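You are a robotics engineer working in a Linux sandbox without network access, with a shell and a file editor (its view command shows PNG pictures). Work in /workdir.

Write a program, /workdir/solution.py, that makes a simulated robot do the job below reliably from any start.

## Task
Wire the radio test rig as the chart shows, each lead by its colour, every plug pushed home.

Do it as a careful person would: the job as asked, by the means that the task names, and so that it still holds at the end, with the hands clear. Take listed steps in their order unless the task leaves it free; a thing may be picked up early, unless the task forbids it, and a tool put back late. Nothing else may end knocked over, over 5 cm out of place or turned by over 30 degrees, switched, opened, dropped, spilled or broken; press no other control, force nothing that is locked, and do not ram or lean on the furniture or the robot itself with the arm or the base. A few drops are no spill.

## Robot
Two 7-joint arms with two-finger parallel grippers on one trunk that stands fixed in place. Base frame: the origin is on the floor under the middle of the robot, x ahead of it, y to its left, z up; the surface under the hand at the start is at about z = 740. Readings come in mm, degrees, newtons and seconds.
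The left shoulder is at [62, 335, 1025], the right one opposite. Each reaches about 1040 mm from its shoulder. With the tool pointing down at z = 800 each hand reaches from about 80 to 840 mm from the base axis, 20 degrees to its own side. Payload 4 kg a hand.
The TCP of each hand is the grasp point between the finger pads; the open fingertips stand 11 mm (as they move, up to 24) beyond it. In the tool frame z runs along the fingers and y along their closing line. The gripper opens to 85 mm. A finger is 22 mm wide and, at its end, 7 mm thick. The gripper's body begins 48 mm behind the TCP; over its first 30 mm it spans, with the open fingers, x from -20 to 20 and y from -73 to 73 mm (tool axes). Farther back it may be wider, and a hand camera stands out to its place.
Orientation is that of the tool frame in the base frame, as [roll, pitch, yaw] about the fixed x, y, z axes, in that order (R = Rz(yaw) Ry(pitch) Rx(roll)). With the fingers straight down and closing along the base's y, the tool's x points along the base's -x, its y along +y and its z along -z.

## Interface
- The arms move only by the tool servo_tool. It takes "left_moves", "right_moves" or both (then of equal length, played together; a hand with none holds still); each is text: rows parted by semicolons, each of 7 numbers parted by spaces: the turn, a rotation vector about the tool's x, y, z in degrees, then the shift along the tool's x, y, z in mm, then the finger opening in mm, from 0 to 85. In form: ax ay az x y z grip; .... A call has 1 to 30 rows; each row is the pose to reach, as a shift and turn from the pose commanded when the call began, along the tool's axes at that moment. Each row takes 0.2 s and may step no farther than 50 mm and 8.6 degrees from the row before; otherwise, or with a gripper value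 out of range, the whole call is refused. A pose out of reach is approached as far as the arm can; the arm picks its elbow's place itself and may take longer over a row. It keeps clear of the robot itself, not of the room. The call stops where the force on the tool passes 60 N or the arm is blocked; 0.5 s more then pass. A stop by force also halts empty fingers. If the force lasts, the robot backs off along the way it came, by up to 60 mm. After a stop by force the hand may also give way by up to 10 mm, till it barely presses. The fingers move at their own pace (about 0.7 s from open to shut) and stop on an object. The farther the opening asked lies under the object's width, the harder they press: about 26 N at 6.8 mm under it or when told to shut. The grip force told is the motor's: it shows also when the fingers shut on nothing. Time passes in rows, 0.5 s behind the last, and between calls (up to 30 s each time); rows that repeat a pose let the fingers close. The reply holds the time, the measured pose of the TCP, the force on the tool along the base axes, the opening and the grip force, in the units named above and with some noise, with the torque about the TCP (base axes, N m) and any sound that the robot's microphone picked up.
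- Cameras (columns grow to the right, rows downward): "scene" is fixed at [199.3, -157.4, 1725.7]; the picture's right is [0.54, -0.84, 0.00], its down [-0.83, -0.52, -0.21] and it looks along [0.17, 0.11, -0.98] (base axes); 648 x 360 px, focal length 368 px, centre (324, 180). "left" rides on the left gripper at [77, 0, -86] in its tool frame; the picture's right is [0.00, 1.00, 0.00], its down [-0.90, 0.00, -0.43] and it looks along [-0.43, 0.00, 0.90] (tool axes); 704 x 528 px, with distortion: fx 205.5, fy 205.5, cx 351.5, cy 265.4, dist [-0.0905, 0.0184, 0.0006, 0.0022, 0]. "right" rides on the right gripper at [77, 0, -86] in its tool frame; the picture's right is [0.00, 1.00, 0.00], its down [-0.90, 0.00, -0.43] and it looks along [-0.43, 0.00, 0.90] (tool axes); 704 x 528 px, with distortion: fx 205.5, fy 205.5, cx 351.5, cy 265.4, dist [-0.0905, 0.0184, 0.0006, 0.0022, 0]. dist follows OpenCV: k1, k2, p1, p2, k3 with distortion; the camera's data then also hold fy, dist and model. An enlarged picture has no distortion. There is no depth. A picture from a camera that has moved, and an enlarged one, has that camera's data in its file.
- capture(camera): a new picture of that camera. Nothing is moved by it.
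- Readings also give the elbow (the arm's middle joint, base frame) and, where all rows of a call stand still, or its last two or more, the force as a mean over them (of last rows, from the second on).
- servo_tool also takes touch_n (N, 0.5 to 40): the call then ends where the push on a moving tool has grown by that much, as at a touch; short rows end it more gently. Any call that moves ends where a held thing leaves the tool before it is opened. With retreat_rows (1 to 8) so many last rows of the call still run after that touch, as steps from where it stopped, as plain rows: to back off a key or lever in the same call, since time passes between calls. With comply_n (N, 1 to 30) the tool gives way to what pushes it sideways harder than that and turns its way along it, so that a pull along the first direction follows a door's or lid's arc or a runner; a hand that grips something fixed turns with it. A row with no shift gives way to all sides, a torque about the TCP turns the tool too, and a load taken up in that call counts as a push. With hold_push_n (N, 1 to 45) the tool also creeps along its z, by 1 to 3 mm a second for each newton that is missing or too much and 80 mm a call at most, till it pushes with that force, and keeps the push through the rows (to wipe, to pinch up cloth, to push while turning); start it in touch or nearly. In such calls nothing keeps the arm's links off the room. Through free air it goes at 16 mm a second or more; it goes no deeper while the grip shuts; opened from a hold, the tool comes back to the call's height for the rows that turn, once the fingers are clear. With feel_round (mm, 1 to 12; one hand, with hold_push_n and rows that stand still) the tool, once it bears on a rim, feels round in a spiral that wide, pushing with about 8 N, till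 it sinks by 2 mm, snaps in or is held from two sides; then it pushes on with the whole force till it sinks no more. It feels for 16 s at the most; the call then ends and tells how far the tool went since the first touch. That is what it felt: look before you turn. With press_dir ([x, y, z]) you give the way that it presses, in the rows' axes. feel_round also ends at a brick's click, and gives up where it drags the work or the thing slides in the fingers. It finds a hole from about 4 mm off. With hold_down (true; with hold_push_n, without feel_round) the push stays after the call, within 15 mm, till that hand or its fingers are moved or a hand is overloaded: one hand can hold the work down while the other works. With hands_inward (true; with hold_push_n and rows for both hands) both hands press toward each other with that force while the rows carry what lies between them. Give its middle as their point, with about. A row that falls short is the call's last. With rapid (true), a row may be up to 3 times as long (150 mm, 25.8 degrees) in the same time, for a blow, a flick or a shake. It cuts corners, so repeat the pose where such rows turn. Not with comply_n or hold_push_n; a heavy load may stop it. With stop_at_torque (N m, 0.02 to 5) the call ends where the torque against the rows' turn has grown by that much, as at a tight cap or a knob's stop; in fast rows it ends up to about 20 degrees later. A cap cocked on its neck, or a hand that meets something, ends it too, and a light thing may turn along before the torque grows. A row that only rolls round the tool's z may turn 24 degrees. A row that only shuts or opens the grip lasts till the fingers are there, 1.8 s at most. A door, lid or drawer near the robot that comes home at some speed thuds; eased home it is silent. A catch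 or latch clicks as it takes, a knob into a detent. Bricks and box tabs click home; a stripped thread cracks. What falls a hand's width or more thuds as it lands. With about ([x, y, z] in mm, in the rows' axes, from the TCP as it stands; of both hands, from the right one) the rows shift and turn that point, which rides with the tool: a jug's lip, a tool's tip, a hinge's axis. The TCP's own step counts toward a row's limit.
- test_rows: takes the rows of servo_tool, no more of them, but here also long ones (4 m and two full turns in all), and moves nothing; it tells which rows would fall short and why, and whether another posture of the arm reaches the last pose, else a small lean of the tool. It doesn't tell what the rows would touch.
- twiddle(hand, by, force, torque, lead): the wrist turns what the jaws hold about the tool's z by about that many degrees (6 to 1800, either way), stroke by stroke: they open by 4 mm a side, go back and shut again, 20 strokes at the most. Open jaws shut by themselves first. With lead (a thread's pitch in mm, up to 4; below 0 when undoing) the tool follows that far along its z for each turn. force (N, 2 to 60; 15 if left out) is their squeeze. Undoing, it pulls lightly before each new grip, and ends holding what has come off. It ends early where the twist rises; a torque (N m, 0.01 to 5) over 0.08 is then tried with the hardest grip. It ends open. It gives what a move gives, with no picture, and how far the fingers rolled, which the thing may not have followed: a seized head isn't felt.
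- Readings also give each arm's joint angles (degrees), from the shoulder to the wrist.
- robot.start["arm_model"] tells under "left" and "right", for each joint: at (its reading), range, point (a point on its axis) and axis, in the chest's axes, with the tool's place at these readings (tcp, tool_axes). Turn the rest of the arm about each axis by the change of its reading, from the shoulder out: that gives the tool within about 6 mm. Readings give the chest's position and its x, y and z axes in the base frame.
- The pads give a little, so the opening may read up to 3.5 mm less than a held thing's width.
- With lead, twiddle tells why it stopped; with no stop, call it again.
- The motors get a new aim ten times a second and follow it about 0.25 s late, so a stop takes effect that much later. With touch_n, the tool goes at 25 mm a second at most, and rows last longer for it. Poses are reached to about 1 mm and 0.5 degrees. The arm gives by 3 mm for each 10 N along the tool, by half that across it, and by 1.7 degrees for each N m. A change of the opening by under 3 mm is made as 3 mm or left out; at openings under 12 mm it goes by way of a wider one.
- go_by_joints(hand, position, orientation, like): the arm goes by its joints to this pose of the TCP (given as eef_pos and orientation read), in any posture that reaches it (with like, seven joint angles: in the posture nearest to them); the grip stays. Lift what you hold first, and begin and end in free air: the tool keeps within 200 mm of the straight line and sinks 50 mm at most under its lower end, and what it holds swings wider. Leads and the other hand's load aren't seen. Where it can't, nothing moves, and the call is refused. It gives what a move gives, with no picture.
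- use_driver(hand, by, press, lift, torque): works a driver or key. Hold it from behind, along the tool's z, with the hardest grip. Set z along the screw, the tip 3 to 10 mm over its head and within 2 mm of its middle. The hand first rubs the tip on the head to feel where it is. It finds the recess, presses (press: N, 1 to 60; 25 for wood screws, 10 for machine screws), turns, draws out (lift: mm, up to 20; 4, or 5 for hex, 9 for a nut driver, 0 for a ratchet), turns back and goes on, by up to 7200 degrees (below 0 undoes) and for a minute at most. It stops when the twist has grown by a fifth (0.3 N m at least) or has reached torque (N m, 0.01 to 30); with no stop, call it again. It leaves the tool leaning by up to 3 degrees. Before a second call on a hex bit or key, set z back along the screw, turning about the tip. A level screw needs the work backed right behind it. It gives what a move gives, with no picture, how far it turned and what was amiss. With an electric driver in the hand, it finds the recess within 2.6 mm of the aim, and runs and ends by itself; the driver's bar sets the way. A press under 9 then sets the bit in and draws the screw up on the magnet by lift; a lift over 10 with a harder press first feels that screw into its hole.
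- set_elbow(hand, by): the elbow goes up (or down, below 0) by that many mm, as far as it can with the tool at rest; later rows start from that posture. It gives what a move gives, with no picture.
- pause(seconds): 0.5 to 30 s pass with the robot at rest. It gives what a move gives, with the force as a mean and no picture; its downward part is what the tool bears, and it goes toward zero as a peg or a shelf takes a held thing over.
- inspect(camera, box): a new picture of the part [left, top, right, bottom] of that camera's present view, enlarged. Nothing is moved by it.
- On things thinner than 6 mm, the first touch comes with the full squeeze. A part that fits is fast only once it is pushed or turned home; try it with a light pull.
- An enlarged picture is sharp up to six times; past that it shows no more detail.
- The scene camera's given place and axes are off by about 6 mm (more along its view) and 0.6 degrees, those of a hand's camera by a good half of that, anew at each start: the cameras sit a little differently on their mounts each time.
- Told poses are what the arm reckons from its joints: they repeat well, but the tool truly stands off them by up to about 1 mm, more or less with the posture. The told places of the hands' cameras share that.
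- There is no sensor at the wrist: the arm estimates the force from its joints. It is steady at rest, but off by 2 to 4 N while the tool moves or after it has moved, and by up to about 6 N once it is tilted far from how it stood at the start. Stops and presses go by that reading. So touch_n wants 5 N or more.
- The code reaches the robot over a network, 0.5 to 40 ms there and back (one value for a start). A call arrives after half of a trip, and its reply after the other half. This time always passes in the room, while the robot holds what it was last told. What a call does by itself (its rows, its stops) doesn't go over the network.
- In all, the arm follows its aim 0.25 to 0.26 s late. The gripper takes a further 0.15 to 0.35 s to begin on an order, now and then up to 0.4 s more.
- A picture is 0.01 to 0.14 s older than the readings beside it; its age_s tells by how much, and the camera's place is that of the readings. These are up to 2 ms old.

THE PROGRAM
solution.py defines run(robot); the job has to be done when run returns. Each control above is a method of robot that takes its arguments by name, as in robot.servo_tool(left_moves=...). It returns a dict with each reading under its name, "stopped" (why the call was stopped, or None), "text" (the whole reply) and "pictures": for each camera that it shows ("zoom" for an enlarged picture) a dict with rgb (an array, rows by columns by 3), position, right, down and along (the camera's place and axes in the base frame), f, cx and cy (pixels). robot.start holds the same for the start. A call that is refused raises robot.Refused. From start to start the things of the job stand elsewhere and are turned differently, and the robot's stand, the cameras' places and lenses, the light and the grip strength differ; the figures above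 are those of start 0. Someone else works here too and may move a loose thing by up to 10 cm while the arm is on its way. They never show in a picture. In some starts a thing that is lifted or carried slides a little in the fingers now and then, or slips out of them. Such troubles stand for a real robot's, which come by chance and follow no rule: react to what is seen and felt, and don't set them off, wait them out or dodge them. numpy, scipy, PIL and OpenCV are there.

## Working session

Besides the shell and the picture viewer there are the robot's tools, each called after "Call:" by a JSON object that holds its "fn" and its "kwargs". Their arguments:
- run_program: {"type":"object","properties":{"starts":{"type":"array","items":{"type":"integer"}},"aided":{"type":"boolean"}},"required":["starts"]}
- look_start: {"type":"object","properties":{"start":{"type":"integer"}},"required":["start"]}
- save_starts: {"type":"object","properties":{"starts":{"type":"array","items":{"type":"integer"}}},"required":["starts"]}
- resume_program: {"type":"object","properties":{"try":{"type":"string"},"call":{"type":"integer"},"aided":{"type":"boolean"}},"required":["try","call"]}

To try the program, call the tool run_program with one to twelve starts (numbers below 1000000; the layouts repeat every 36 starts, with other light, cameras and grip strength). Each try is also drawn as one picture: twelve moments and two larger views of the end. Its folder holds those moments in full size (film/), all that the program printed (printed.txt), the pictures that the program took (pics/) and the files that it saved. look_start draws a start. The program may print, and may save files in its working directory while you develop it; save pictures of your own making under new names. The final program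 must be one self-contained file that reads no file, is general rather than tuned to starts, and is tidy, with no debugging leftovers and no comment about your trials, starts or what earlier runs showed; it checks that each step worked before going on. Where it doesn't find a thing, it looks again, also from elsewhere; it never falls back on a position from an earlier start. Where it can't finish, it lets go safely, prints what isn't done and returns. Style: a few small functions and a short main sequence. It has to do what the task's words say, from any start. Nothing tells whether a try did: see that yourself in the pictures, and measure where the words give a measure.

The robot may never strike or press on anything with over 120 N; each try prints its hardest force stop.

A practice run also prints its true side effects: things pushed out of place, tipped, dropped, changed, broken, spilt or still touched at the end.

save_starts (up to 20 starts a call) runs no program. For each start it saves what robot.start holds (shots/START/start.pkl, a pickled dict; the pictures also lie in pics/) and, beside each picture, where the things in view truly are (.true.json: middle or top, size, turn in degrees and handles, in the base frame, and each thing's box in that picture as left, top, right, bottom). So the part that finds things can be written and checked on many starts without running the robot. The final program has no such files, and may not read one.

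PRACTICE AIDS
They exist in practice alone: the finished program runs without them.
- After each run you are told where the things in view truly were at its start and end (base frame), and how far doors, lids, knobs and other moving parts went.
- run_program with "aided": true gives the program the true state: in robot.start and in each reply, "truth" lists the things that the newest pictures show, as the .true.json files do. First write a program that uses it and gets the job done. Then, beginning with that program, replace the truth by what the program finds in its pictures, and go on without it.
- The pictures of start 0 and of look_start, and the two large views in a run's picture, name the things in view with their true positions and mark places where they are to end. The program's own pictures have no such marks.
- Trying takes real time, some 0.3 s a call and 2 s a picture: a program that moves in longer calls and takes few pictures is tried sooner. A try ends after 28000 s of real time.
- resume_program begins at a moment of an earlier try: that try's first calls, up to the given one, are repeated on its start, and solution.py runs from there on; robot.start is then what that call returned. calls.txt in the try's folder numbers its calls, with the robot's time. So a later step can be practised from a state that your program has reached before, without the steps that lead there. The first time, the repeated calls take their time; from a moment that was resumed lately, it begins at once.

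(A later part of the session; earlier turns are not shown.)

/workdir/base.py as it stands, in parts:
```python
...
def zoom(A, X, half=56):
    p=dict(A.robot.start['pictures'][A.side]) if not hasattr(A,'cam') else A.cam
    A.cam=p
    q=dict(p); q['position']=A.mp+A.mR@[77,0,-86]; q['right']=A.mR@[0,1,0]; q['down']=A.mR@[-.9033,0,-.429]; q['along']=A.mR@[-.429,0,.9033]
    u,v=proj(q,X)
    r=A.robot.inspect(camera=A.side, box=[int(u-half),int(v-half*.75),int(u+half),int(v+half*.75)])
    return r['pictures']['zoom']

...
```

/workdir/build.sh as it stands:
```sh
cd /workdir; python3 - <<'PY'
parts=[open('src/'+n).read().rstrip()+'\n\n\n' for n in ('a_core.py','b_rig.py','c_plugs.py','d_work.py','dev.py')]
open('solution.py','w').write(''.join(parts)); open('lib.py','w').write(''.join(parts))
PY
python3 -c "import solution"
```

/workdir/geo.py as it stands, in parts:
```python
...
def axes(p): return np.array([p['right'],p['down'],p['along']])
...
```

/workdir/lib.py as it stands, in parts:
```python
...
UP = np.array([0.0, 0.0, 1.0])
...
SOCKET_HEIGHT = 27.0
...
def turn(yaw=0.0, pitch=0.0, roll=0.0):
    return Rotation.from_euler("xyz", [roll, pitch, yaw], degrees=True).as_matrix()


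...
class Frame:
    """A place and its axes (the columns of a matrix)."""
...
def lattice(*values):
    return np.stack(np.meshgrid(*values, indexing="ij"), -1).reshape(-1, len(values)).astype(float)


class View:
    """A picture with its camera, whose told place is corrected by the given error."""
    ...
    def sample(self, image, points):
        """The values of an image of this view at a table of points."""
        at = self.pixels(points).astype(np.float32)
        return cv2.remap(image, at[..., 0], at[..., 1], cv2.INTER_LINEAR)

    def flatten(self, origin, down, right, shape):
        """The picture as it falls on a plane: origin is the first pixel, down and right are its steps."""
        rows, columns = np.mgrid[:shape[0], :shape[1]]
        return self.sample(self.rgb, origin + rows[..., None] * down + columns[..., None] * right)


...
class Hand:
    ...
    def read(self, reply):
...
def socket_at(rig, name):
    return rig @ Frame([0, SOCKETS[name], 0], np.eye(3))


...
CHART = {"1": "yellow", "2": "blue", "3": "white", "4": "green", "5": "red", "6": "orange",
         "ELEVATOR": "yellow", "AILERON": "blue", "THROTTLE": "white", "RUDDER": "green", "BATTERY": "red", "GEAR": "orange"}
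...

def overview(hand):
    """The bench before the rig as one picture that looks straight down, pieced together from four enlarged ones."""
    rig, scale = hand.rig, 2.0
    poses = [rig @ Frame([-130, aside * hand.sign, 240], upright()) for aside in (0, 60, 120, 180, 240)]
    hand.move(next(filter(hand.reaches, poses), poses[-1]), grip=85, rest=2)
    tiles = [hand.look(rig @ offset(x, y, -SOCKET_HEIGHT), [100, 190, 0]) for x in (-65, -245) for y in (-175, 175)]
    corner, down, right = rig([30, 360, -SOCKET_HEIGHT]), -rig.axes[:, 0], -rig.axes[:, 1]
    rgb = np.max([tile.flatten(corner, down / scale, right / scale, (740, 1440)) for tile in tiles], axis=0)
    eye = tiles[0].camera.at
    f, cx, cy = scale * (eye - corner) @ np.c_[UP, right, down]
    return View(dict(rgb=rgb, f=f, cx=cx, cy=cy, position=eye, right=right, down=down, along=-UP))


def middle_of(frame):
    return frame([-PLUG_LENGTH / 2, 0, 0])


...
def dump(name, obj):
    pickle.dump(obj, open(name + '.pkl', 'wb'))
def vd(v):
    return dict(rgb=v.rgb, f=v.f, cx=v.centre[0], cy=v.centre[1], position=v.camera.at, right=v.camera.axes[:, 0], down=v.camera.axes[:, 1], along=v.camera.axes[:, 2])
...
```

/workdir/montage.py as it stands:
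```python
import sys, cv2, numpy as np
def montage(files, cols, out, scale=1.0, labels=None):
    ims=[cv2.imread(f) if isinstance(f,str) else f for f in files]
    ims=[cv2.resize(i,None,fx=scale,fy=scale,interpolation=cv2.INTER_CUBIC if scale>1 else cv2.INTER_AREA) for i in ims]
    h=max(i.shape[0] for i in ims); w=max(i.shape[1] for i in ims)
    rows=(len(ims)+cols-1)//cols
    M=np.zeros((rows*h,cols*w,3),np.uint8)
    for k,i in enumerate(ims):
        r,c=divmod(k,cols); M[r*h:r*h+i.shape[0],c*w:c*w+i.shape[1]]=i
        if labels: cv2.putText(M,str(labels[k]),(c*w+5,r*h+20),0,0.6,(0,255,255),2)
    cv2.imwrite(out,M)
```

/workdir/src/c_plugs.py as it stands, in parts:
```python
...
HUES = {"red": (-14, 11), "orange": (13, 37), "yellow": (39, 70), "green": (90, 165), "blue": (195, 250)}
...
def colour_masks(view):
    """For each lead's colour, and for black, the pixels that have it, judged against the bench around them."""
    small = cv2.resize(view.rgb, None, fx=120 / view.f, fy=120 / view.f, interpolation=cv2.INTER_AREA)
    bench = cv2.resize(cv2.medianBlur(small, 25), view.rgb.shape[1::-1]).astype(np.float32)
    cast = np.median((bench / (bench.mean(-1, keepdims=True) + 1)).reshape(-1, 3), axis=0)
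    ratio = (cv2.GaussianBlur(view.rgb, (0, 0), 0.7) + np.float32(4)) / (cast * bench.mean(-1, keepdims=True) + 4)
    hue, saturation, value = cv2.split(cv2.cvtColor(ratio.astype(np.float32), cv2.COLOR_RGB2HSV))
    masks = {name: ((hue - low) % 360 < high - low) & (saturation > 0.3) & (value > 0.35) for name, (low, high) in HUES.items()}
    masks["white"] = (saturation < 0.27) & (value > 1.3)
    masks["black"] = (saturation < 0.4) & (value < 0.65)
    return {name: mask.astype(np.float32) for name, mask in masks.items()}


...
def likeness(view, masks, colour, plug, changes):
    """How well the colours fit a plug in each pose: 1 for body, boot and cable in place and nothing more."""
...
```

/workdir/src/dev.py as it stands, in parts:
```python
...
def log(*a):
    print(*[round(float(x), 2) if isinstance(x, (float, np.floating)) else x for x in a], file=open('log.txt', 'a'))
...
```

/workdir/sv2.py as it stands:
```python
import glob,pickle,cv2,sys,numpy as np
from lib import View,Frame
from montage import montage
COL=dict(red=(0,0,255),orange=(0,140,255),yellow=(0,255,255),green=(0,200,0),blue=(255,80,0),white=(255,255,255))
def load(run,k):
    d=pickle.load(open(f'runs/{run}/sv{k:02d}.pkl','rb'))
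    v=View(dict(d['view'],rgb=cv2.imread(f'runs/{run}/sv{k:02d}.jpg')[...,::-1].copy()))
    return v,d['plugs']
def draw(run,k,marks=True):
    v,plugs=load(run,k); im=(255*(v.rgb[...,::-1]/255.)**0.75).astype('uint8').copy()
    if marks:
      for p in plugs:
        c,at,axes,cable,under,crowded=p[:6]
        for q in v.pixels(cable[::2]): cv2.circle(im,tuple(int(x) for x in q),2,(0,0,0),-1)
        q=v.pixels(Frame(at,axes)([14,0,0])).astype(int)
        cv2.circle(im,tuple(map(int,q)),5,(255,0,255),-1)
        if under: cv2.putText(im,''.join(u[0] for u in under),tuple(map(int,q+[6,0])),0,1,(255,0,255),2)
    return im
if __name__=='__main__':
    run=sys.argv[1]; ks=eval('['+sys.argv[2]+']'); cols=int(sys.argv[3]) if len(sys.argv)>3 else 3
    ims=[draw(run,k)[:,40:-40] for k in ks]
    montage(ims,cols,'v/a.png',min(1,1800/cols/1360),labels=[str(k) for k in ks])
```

View /workdir/v/a.png

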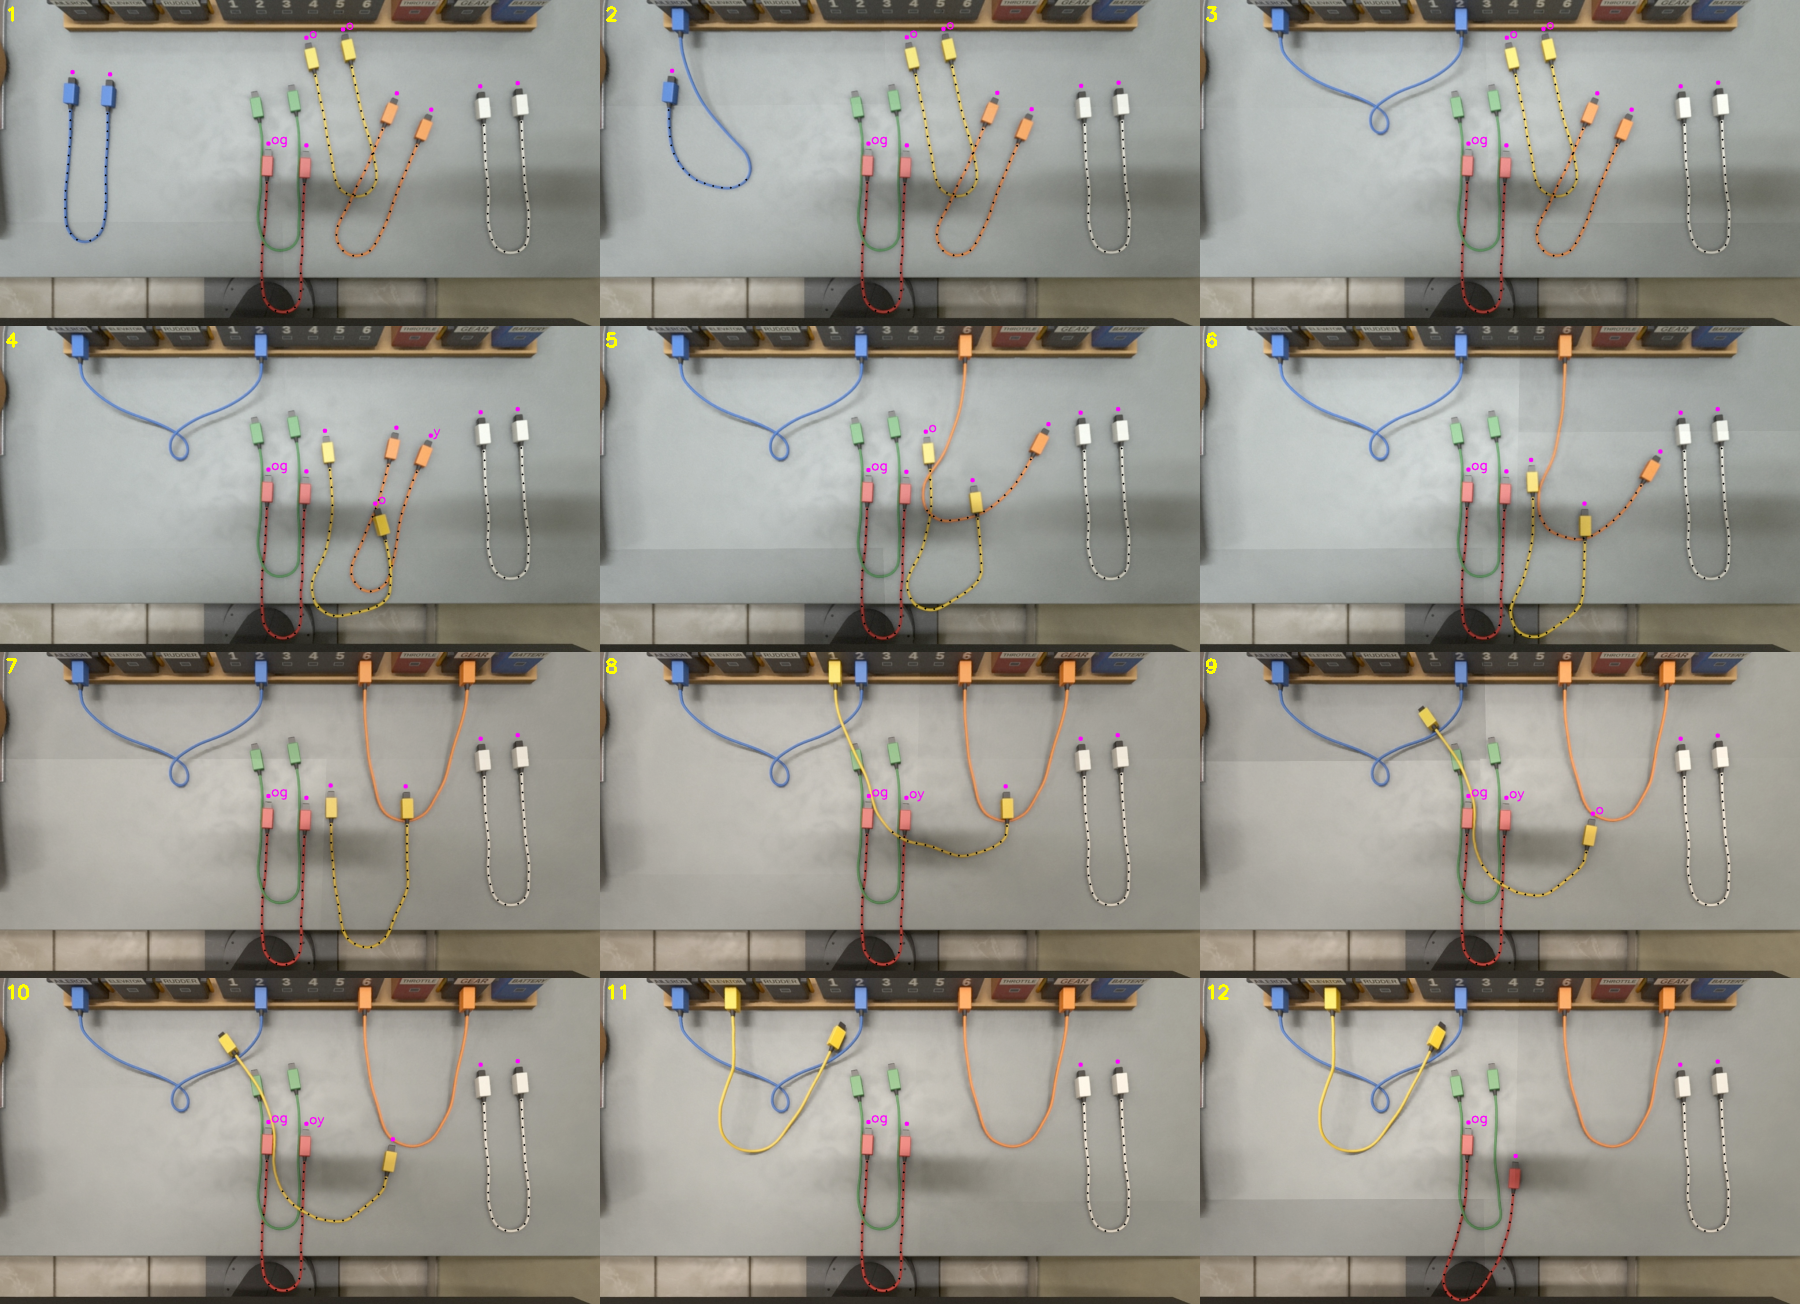

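```bash
cd /workdir && cat > lg.sh <<'E'
grep -E "^(survey|JOB|TUG|PLAN|TROUBLE|no plugs|   mv|NOTE)" runs/$1/log.txt | grep -v "^JOB.*\[\]" | sed -E 's/time_s: /t/; s/  +/ /g; s/\(right hand\)|\(left hand\)//; s/the force on the tool changed by as much as/touch/; s/(left|right) hand out of reach, approached as far as the arm can/OOR/' | cut -c1-${2:-150} | tr '\n' '|' | sed 's/|survey/\nS/g'; echo
E
sh lg.sh 016_start11 130;  python3 sv2.py 016_start11 "1,3,5,7,9,11,13,15,17,19,21,23"
```

```text
survey 1|JOB green 4 ['yellow', 'red']|TUG yellow left 18 0.0 0 [-227. -28. -26.] [-74. -8. 0.] t75.2
S 2|JOB green 4 ['red']|TUG red left 17 0.0 -10 [-170. 148. -26.] [-123. 34. 0.] t97.3
S 3|PLAN green 4 left 8 t120.0
S 4|PLAN green RUDDER left 8 t149.6
S 5|JOB blue AILERON ['red']|TUG red left 14 0.04 -20 [-197. 201. -26.] [-81. 25. 0.] t178.6
S 6|JOB white THROTTLE ['yellow', 'orange']|TUG yellow left 18 0.0 0 [-254. -78. -26.] [-47. -7. 0.] t199.2
S 7|JOB white THROTTLE ['orange']|TUG orange left 15 0.0 0 [-174. -82. -26.] [-108. 30. 0.] t219.5
S 8|PLAN white THROTTLE left 8 t241.0
S 9|PLAN white 3 left 8 t271.1
S 10|PLAN orange GEAR right -4 t301.2
S 11|PLAN orange 6 right 2 t333.7
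S 12|JOB yellow 1 ['yellow', 'red']|TROUBLE no hand reaches the yellow cable
S 13|JOB yellow 1 ['yellow', 'blue', 'red']|TROUBLE no hand reaches the yellow cable
S 14|JOB yellow 1 ['blue', 'red']|TUG blue right 13 0.15 0 [-254. 201. -25.] [-45. 16. 0.] t379.8
S 15|JOB yellow 1 ['blue', 'red']|TUG blue right 7 0.16 0 [-227. 188. -25.] [-45. 14. 0.] t397.9
S 16|PLAN yellow 1 right 2 t415.6
S 17|PLAN yellow ELEVATOR right -4 t443.9|TROUBLE the yellow plug is no longer where it lay
S 18|PLAN yellow ELEVATOR right -4 t458.1|TROUBLE the yellow plug is no longer where it lay
S 19|PLAN yellow ELEVATOR right -4 t472.5|TROUBLE the yellow plug is no longer where it lay
S 20|PLAN yellow ELEVATOR right -4 t486.8|TROUBLE the yellow plug is no longer where it lay
S 21|PLAN yellow ELEVATOR right -4 t501.1|TROUBLE the yellow plug is no longer where it lay
S 22|PLAN yellow ELEVATOR right -4 t515.8|TROUBLE the yellow plug is no longer where it lay
S 23|PLAN yellow ELEVATOR right -4 t529.9|TROUBLE the yellow plug is no longer where it lay
S 24|PLAN yellow ELEVATOR right -4 t543.6|TROUBLE the yellow plug is no longer where it lay
S 25|PLAN yellow ELEVATOR right -4 t557.8|TROUBLE the yellow plug is no longer where it lay
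S 26|PLAN yellow ELEVATOR right -4 t571.1|TROUBLE the yellow plug is no longer where it lay
S 27|PLAN yellow ELEVATOR right -4 t585.9|TROUBLE the yellow plug is no longer where it lay
S 28|PLAN yellow ELEVATOR right -4 t599.3|TROUBLE the yellow plug is no longer where it lay
S 29|PLAN yellow ELEVATOR right -4 t613.0|TROUBLE the yellow plug is no longer where it lay
S 30|PLAN yellow ELEVATOR right -4 t627.5|TROUBLE the yellow plug is no longer where it lay
S 31|PLAN yellow ELEVATOR right -4 t641.5|TROUBLE the yellow plug is no longer where it lay
S 32|PLAN yellow ELEVATOR right -4 t656.1|TROUBLE the yellow plug is no longer where it lay
S 33|PLAN yellow ELEVATOR right -4 t670.7|TROUBLE the yellow plug is no longer where it lay
S 34|PLAN yellow ELEVATOR right -4 t684.9|TROUBLE the yellow plug is no longer where it lay
S 35|JOB red 5 ['red']|TUG red right 7 0.16 0 [-252. 191. -25.] [-45. 18. 0.] t698.7
S 36|PLAN red 5 right 8 t716.6
S 37|
```

View /workdir/v/a.png

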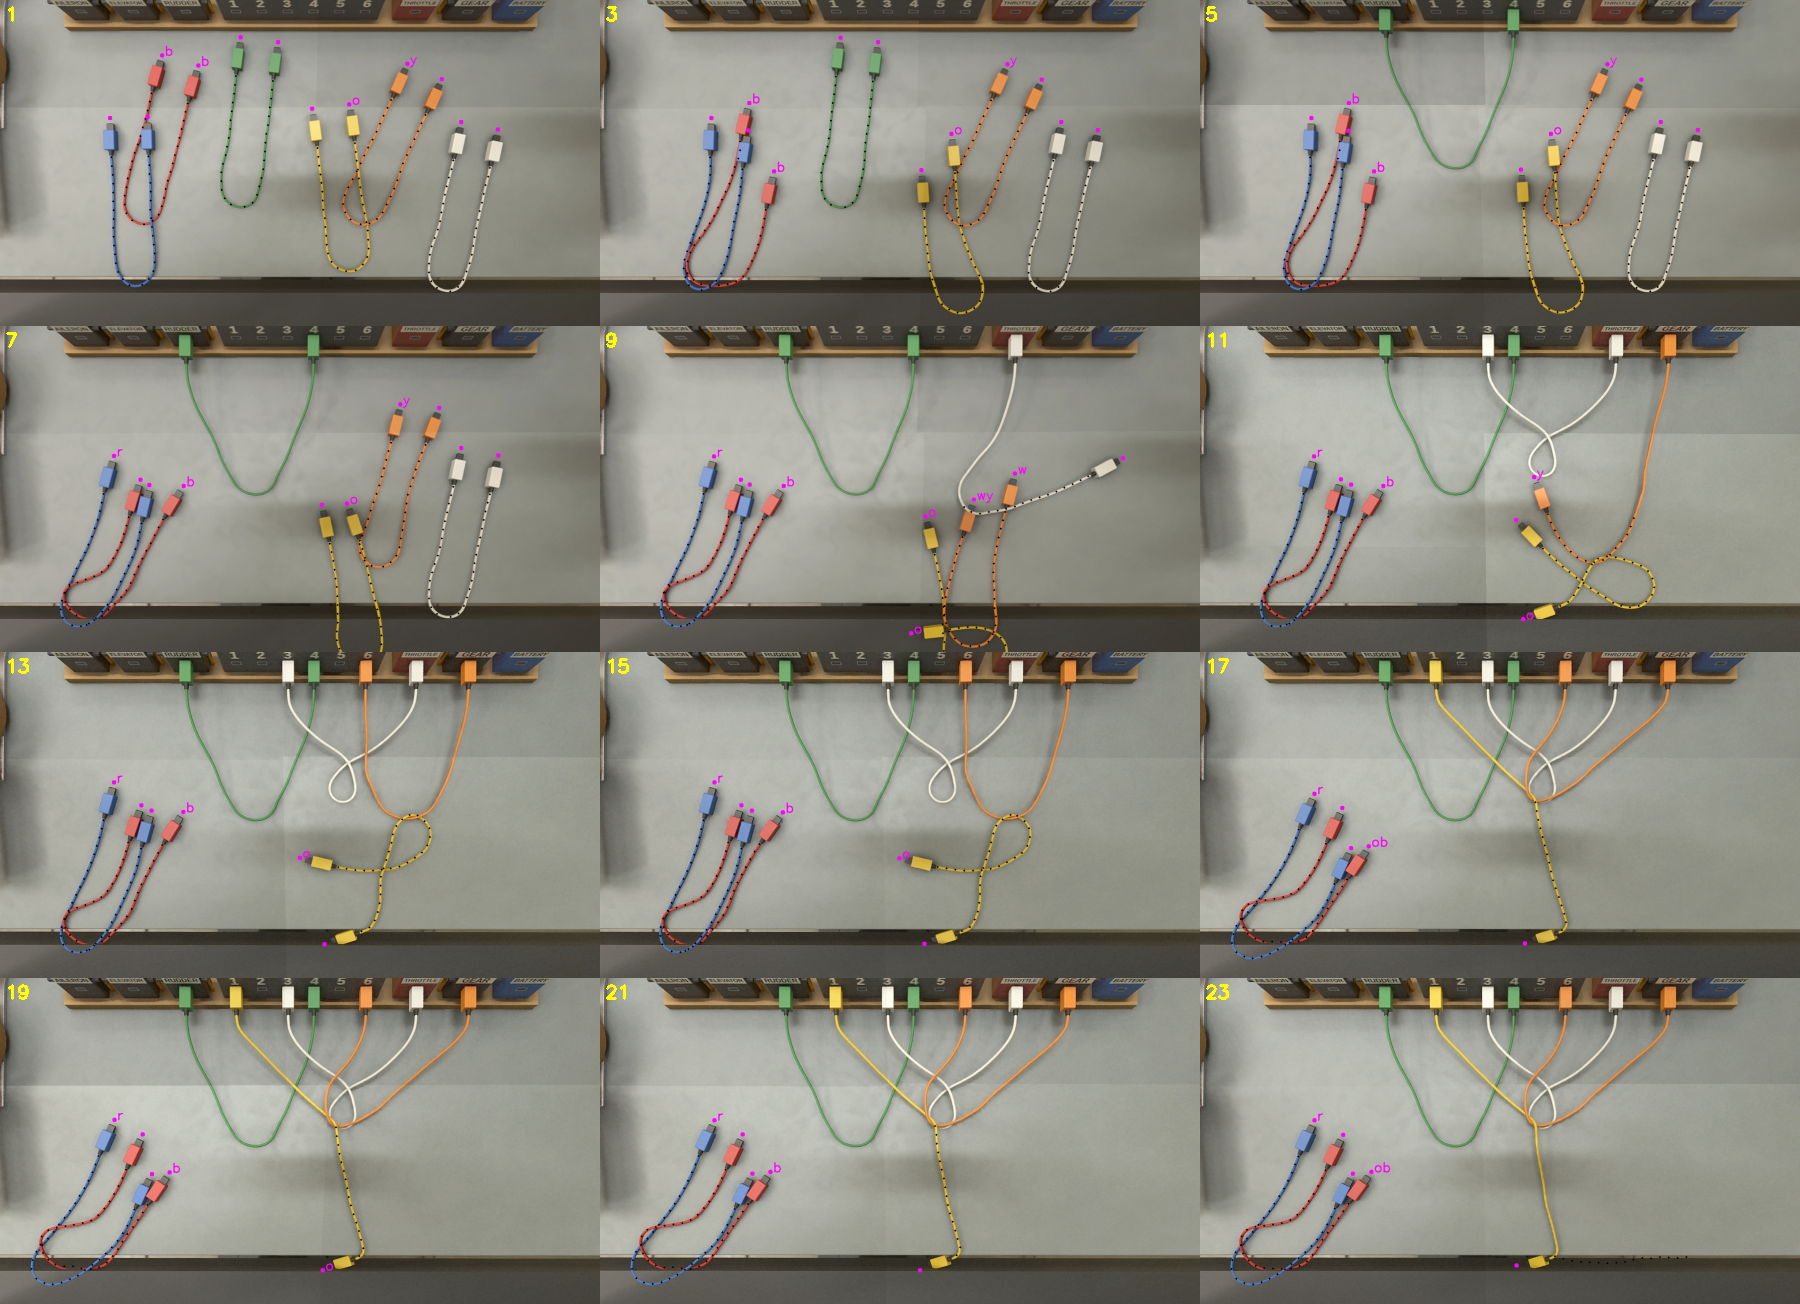

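```bash
cd /workdir && for s in 5 13 21 64; do echo "== $s"; sh lg.sh 016_start$s 110 | sed -E 's/^S [0-9]+\|//' | sed -E 's/ t[0-9.]+//g; s/\[[-0-9. ]+\]//g' | uniq -c | sed -E 's/^ +1 //' | cut -c1-220 | tr '\n' ';'; echo; done
```

```text
== 5
survey 1|JOB orange GEAR ['yellow']|TUG yellow left 18 0.0 0  ;PLAN orange GEAR left 8| mv left 117.1  short 16 F  w 12.1 ['OOR: row 2 (row 2: the arm would meet'] [ 4|TROUBLE the left hand did not get to its place;JOB orange 6 ['orange']|TUG orange left 18 0.0 0  ;PLAN orange 6 left 8;PLAN orange GEAR left 8| mv left 191.2  short 17 F  w 12.1 ['OOR: row 5 (row 5: the arm would meet'] [ 4|TROUBLE the left hand did not get to its place;PLAN orange GEAR left 8| mv left 212.8  short 11 F  w 12.1 ['OOR: row 3 (row 3: the arm would meet'] [ 4|TROUBLE the left hand did not get to its place;PLAN orange GEAR right 8|TROUBLE the orange plug is no longer where it lay;JOB orange GEAR ['orange']|TUG orange right 24 0.0 0  | mv right 253.3  short 9 F  w 14.4 4 : touch [] |TROUBLE the fingers met something beside the cable;JOB orange GEAR ['orange']|TUG orange right 24 0.43 0  | mv right 272.1  short 36 F  w 12.4 17 : the force on the tool passed its limit a|TROUBLE the right hand did not get to its place;PLAN orange GEAR right 8|TROUBLE the orange plug is no longer where it lay;JOB orange GEAR ['orange']|TUG orange right 24 0.41 0  | mv right 310.2  short 36 F  w 14.0 19 : the force on the tool passed its limit |TROUBLE the right hand did not get to its place;      6 PLAN orange GEAR right 8|TROUBLE the orange plug is no longer where it lay;JOB blue AILERON ['red', 'red']|TUG red right 18 0.0 0  ;JOB blue AILERON ['red']|TUG red right 17 0.0 0  ;PLAN blue AILERON right 8;PLAN blue 2 right 8;PLAN orange GEAR right 8|TROUBLE the orange plug is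 no longer where it lay;PLAN orange GEAR right 8;PLAN yellow 1 right 8;PLAN yellow ELEVATOR right 8;PLAN white THROTTLE right 2;PLAN white 3 right 8;PLAN red 5 right 8;PLAN red BATTERY right 8;no plugs;;
== 13
survey 1|JOB green 4 ['yellow', 'red']|TUG yellow left 18 0.0 0  ;JOB green 4 ['red']|TUG red left 18 0.0 0  ;PLAN green 4 left 8;PLAN green RUDDER left 8;JOB white THROTTLE ['yellow']|TUG yellow left 12 0.0 0  ;PLAN white THROTTLE left 8;PLAN white 3 left 8;PLAN orange GEAR left 8| mv left 280.4  short 7 F  w 12.3 ['OOR: row 7 (row 7: the arm would meet'] [ 37. |TROUBLE the left hand did not get to its place;JOB orange 6 ['orange']|TUG orange left 18 0.0 0  ;PLAN orange 6 left 8;PLAN orange GEAR left 8| mv left 357.0  short 13 F  w 12.1 ['OOR: row 9 (row 9: the arm would meet'] [ 37.|TROUBLE the left hand did not get to its place;     14 PLAN orange GEAR left 8|TROUBLE the orange plug is no longer where it lay;JOB blue AILERON ['red']|TUG red left 12 0.0 0  ;PLAN blue AILERON left 8;PLAN blue 2 left 8;PLAN orange GEAR left 8|TROUBLE the orange plug is no longer where it lay;JOB red 5 ['orange']|TUG orange left 23 0.02 0  | mv left 651.0  short 5 F  w 1.1 ['heard: pop'] [ 18. 66. -72. 107. -109. -67. -70;JOB red 5 ['orange']|TUG orange left 12 0.1 0  | mv left 669.0  short 2 F  w 2.0 ['heard: pop, pop'] [ 30. 64. -65. 103. -114. -62. ;TROUBLE no hand reaches from the orange plug to GEAR;JOB yellow 1 ['yellow', 'yellow']|TUG yellow left 15 0.0 0  ;JOB yellow 1 ['yellow', 'yellow']|TUG yellow left 16 0.0 0  ;PLAN yellow 1 left 8;PLAN yellow ELEVATOR left 8;;
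== 21
survey 1|JOB blue AILERON ['red', 'red', 'green']|TUG red left 15 0.0 -10  ;JOB green 4 ['yellow']|TUG yellow left 13 0.0 0  ;PLAN green 4 left 8;PLAN green RUDDER left 8;JOB blue AILERON ['red']|TUG red left 15 0.0 -10  ;PLAN blue AILERON left 8;PLAN blue 2 left 8;JOB white THROTTLE ['orange', 'yellow', 'orange']|TUG orange left 7 0.0 0  ;PLAN yellow 1 left 8;PLAN yellow ELEVATOR left 8;PLAN orange 6 left 8;JOB orange GEAR ['white', 'white']|TUG white left 15 0.0 0  ;     14 TROUBLE no hand reaches from the orange plug to GEAR;PLAN white THROTTLE left 8;PLAN white 3 left 8;      2 TROUBLE no hand reaches from the orange plug to GEAR;PLAN red 5 left 2;      5 TROUBLE no hand reaches from the red plug to BATTERY;;
== 64
 mv left 68.2  short 9 F  w 85.3 ['OOR: row 4 (row 4: the arm would meet'] [ 46| mv left 69.0  short 135 F  w 85.3 ['OOR: row 1 (row 1: the arm would meet'] [ ;JOB orange 6 ['yellow']|TUG yellow left 18 0.0 0  ;PLAN orange 6 left 26;     17 TROUBLE no hand reaches from the orange plug to GEAR;JOB blue AILERON ['red', 'red']|TUG red left 18 0.0 0  ;PLAN blue AILERON left 8;PLAN blue 2 left 8;JOB white THROTTLE ['yellow', 'orange']|TUG yellow left 6 0.05 0  ;JOB white THROTTLE ['orange']|TUG orange left 18 0.0 0  | mv left 422.9  short 1 F  w 1.5 ['heard: pop'] [ 60. 60. -40. 76. -139. -58. -7;TROUBLE no hand reaches from the white plug to THROTTLE;TROUBLE no hand reaches from the white plug to 3;TROUBLE no hand reaches from the white plug to THROTTLE;TROUBLE no hand reaches from the white plug to 3;PLAN yellow 1 left 8;      2 JOB yellow ELEVATOR ['yellow']|TROUBLE no hand reaches the yellow cable;PLAN yellow ELEVATOR left 8;TROUBLE no hand reaches from the white plug to THROTTLE;TROUBLE no hand reaches from the white plug to 3;TROUBLE no hand reaches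 from the white plug to THROTTLE;TROUBLE no hand reaches from the orange plug to GEAR;;
```

```bash
cd /workdir && python3 - <<'E'
from sv2 import *
ims=[];lab=[]
for run,ks in (('016_start5',(1,8,14)),('016_start13',(1,12,30)),('016_start21',(1,10,24)),('016_start64',(1,8,20))):
    for k in ks: ims.append(draw(run,k)[:,40:-40]); lab.append(f'{run[9:]}:{k}')
montage(ims,3,'v/a.png',0.44,labels=lab)
E
```

```text
(no output)
```

View /workdir/v/a.png

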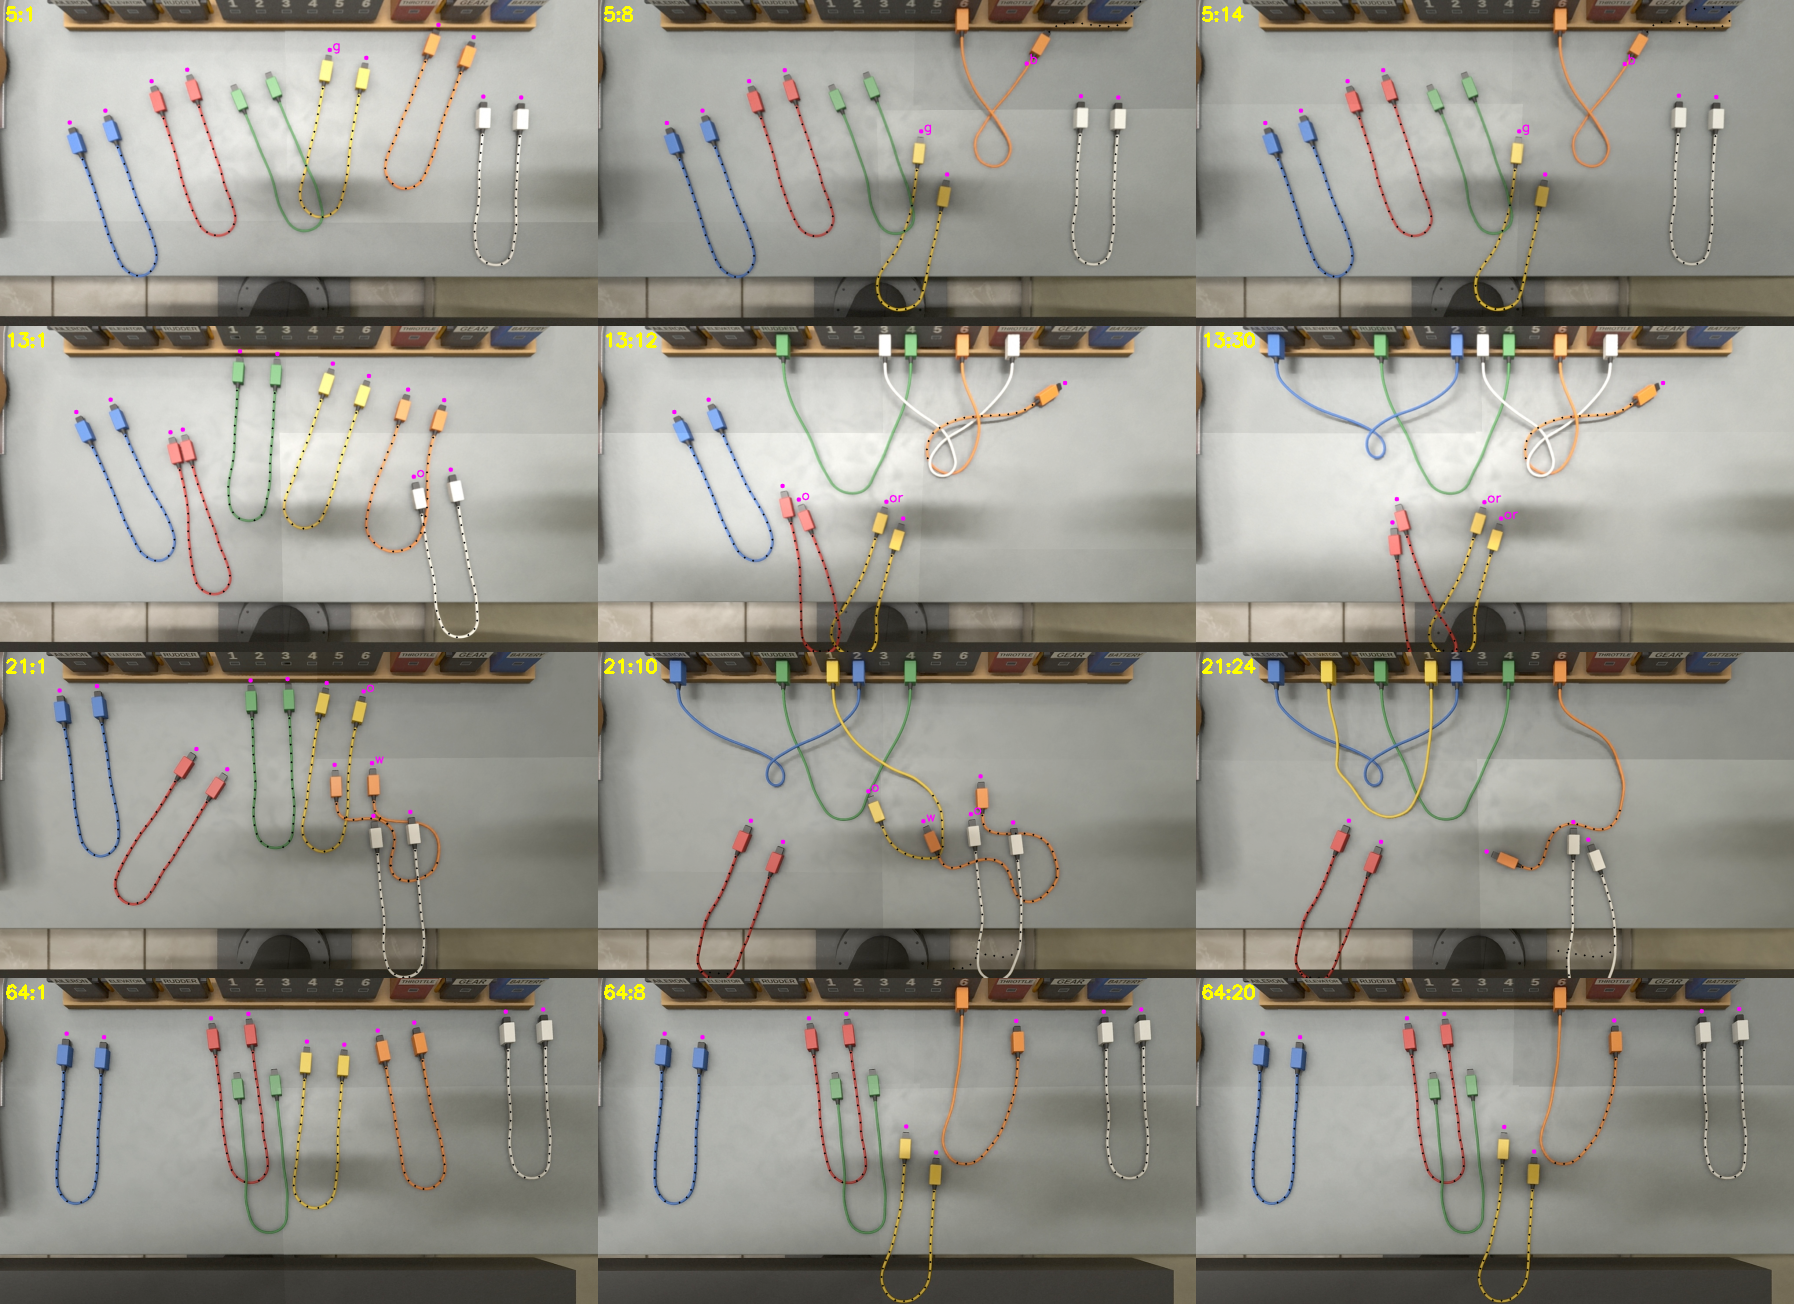

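```bash
cd /workdir && ls runs/016_start0/pics | sed -n '40,56p' | tr '\n' ' '; grep calibrated runs/016_start*/log.txt | cut -c1-170; cat > tiles.py <<'E'
import glob,json,re,pickle,cv2,numpy as np
import lib
from lib import View,Frame,turn
def errors(run):
    out={}
    for l in open(f'runs/{run}/log.txt'):
        if l.startswith('calibrated'):
            a=re.findall(r'\[([^\]]*)\]',l); side=l.split()[1]
            out[side]=(np.array(a[0].split(),float),Frame(np.array(a[1].split(),float),turn(float(l.split(']')[2].split()[0]))))
    return out
def allpics(run):
    fs=sorted(glob.glob(f'runs/{run}/pics/*zoom.png'),key=lambda s:int(s.split('/')[-1].split('_')[0]))
    return [(f,json.load(open(f[:-4]+'.json'))) for f in fs]
def tilesets(run):
    P=allpics(run); E=errors(run); out=[]; i=0; k=1
    while i+3<len(P):
        if all(np.linalg.norm(np.subtract(P[i][1]['position'],P[i+j][1]['position']))<1 for j in range(4)):
            eye=pickle.load(open(f'runs/{run}/sv{k:02d}.pkl','rb'))['view']['position']
            def mk(p,side): return View(dict(p[1],rgb=cv2.imread(p[0])[...,::-1].copy()),E[side][0])
            side=min(E,key=lambda s:np.linalg.norm(mk(P[i],s).camera.at-eye))
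            out.append((k,side,E[side][1],lambda i=i,side=side:[mk(P[i+j],side) for j in range(4)])); i+=4; k+=1
        else: i+=1
    return out
E
python3 - <<'E'
from tiles import *
from lib import *
for run,pts in (('016_start0',[(-94,49),(-87,7),(-161,36),(-40,-12),(-95,-204)]),('016_start5',[(-89,69),(-75,30),(-91,160),(-65,-71)]),('016_start13',[(-41,27),(-128,140),(-64,-71),(-178,-132)])):
    k,side,rig,get=tilesets(run)[0]; T=get()
    print(run,side,[t.sample(t.rgb,rig(lattice(np.arange(-163,-147),np.arange(-12,13),[-27]))[None]).mean((0,1)).round(0) for t in T])
    for x,y in pts:
        t=T[(x<-155)*2+(y>0)]
        c=np.median(t.sample(t.rgb,rig(lattice(x+np.arange(-3,4),y+np.arange(-2,3),[-18]))[None])[0],axis=0)
        b=np.median(t.sample(t.rgb,rig(lattice(x+np.arange(-30,31,3),y+np.arange(-30,31,3),[-27]))[None])[0],axis=0)
        r=c/b; print('  ',x,y,c,b,r.round(2),'sat',round(1-r.min()/r.max(),2))
E
```

```text
052_zoom.png 055_zoom.json 055_zoom.png 056_zoom.json 056_zoom.png 057_zoom.json 057_zoom.png 058_zoom.json 058_zoom.png 062_zoom.json 062_zoom.png 067_zoom.json 067_zoom.png 072_zoom.json 072_zoom.png 078_zoom.json 078_zoom.png runs/016_start0/log.txt:calibrated right [-2.34 -2.53  0.4   0.19  0.33 -0.1 ] [515.39 -99.95 765.44] 0.02 rms 0.2 7
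runs/016_start0/log.txt:calibrated left [-0.49 -0.28  1.75  0.06 -0.21 -0.36] [514.43 -98.81 767.48] 0.21 rms 0.18 9
runs/016_start11/log.txt:calibrated right [ 3.3  -0.73  3.24  0.17  0.12  0.1 ] [464.59 -50.43 766.57] 0.06 rms 0.12 7
runs/016_start11/log.txt:calibrated left [-0.58  0.85  1.1  -0.28  0.02  0.  ] [464.28 -51.28 767.07] -0.06 rms 0.14 8
runs/016_start13/log.txt:calibrated right [-0.29 -2.12  1.03 -0.16 -0.02 -0.39] [515.08 -50.12 766.79] -0.14 rms 0.1 7
runs/016_start13/log.txt:calibrated left [-0.61  1.91  3.39  0.15  0.09  0.08] [513.82 -49.37 767.57] 0.02 rms 0.05 8
runs/016_start21/log.txt:calibrated right [ 0.38  1.19  2.25 -0.48  0.05 -0.06] [514.66 -50.24 766.23] -0.02 rms 0.06 7
runs/016_start21/log.txt:calibrated left [-1.11 -0.65 -6.43 -0.26  0.3   0.04] [514.69 -49.33 767.21] 0.05 rms 0.08 8
runs/016_start5/log.txt:calibrated right [ 2.88  0.08 -1.96  0.08 -0.29 -0.26] [514.22 -49.64 766.83] -0.04 rms 0.07 7
runs/016_start5/log.txt:calibrated left [ 1.31 -1.48  1.89  0.1  -0.02 -0.37] [514.18 -47.7  768.52] 0.26 rms 0.15 8
runs/016_start64/log.txt:calibrated right [-1.7  -2.05 -0.71  0.21 -0.21 -0.  ] [ 463.45 -149.53  766.74] 0.1 rms 0.19 6
runs/016_start64/log.txt:calibrated left [-0.17  2.67 -2.52  0.24  0.1  -0.34] [ 463.31 -148.68  767.97] -0.09 rms 0.16 9
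016_start0 left [array([168., 125., 118.]), array([168., 125., 118.]), array([169., 127., 120.]), array([160., 119., 113.])]
   -94 49 [135. 189. 136.] [171. 179. 175.] [0.79 1.06 0.78] sat 0.26
   -87 7 [131. 186. 132.] [164. 171. 167.] [0.8  1.09 0.79] sat 0.27
   -161 36 [210. 115. 111.] [144. 139. 135.] [1.46 0.83 0.82] sat 0.44
   -40 -12 [245. 229. 112.] [152. 156. 150.] [1.61 1.47 0.75] sat 0.54
   -95 -204 [239. 243. 232.] [140. 146. 142.] [1.71 1.66 1.63] sat 0.04
016_start5 left [array([190., 194., 169.]), array([184., 188., 164.]), array([170., 172., 151.]), array([176., 178., 156.])]
   -89 69 [165. 225. 158.] [213. 214. 208.] [0.77 1.05 0.76] sat 0.28
   -75 30 [161. 223. 154.] [208. 210. 202.] [0.77 1.06 0.76] sat 0.28
   -91 160 [255. 121. 113.] [208. 208. 202.] [1.23 0.58 0.56] sat 0.54
   -65 -71 [254. 254. 127.] [204. 205. 196.] [1.25 1.24 0.65] sat 0.48
016_start13 left [array([201., 197., 181.]), array([196., 192., 177.]), array([216., 213., 196.]), array([195., 191., 176.])]
   -41 27 [86. 86. 81.] [189. 194. 183.] [0.46 0.44 0.44] sat 0.03
   -128 140 [195. 133. 124.] [202. 194. 189.] [0.97 0.69 0.66] sat 0.32
   -64 -71 [204. 179. 124.] [196. 195. 186.] [1.04 0.92 0.67] sat 0.36
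   -178 -132 [223. 219. 206.] [168. 164. 156.] [1.33 1.34 1.32] sat 0.01
```

```bash
cd /workdir && python3 - <<'E'
s=open('src/c_plugs.py').read()
a=s.index("    masks = {name: ((hue"); b=s.index('    masks["black"]')
s=s[:a]+'''    masks = {name: ((hue - low) % 360 < high - low) & (saturation > 0.2) & (value > 0.35) for name, (low, high) in HUES.items()}
    masks["white"] = (saturation < 0.2) & (value > np.clip(0.5 + 125 / (bench.mean(-1) + 1), 1.1, 1.3))
'''+s[b:]
open('src/c_plugs.py','w').write(s)
s=open('src/d_work.py').read()
a=s.index("def overview"); b=s.index("def middle_of")
s=s[:a]+'''def mosaic(tiles, rig):
    """Enlarged views from one place, joined into one picture of the bench that looks straight down."""
    corner, down, right = rig([30, 360, -SOCKET_HEIGHT]), -rig.axes[:, 0], -rig.axes[:, 1]
    parts = [tile.flatten(corner, down / 2, right / 2, (680, 1440)) for tile in tiles]
    shared = cv2.erode(np.uint8(np.all([part.any(-1) for part in parts], axis=0)), np.ones((5, 5))) > 0
    light = np.array([part[shared].mean() for part in parts])
    rgb = np.max([cv2.convertScaleAbs(part, alpha=gain) for part, gain in zip(parts, light.max() / light)], axis=0)
    f, cx, cy = 2 * (tiles[0].camera.at - corner) @ np.c_[UP, right, down]
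    return View(dict(rgb=rgb, f=f, cx=cx, cy=cy, position=tiles[0].camera.at, right=right, down=down, along=-UP))


'''+s[b:]
open('src/d_work.py','w').write(s)
E
sh build.sh; mkdir -p mos; python3 - <<'E'
from tiles import *
from lib import *
import collections
rows=[]
for run in sorted(glob.glob('runs/016_*')):
    run=run[5:]; last=None
    for k,side,rig,get in tilesets(run):
        v=mosaic(get(),rig)
        small=cv2.resize(v.rgb,(180,85),interpolation=cv2.INTER_AREA).astype(float)
        if last is not None and (np.abs(small/small.mean()-last/last.mean()).max(-1)>0.15).sum()<8: continue
        last=small
        pickle.dump((vd(v),rig.at,rig.axes),open(f'mos/{run}_{k:02d}.pkl','wb'))
        m=colour_masks(v)
        for n,c in CHART.items():
            rows.append((likeness(v,m,c,socket_at(rig,n),lattice([-1,0,1],[-1.5,0,1.5],[0],[0],[0],[0])).max(),run,k,n))
print(len(rows)//12)
for n in CHART:
    print(n,np.histogram([r[0] for r in rows if r[3]==n],bins=np.arange(-0.3,1.11,0.1))[0])
E
```

```text
152
1 [ 0  0 90 10  0  0  0  0  0  0  0  1 43  8]
2 [ 0  0 87  0  0  0  0  0  0  0  0  0 13 52]
3 [ 0 96  1  0  0  0  0  0  0  0  5 49  1  0]
4 [ 0  0 71  0  0  0  0  0  0  0  0  0  2 79]
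5 [  0   0 134   7   0   0   0   0   0   0   0   2   2   7]
6 [ 0  0  0  1 38 21  2  4 86  0  0  0  0  0]
ELEVATOR [ 0  0 92 21  0  0  0  0  0  0  0  2 31  6]
AILERON [ 0  0 82  0  0  0  0  0  0  0  0  2 67  1]
THROTTLE [ 0  0 92  0  0  0  0  0  0  0  0  1 46 13]
RUDDER [ 0  0 74  0  0  0  0  0  0  0  0  0 13 65]
BATTERY [ 0  0 93 56  0  0  0  0  0  0  0  0  3  0]
GEAR [ 0  0  0  1 14 72 20  2 43  0  0  0  0  0]
```

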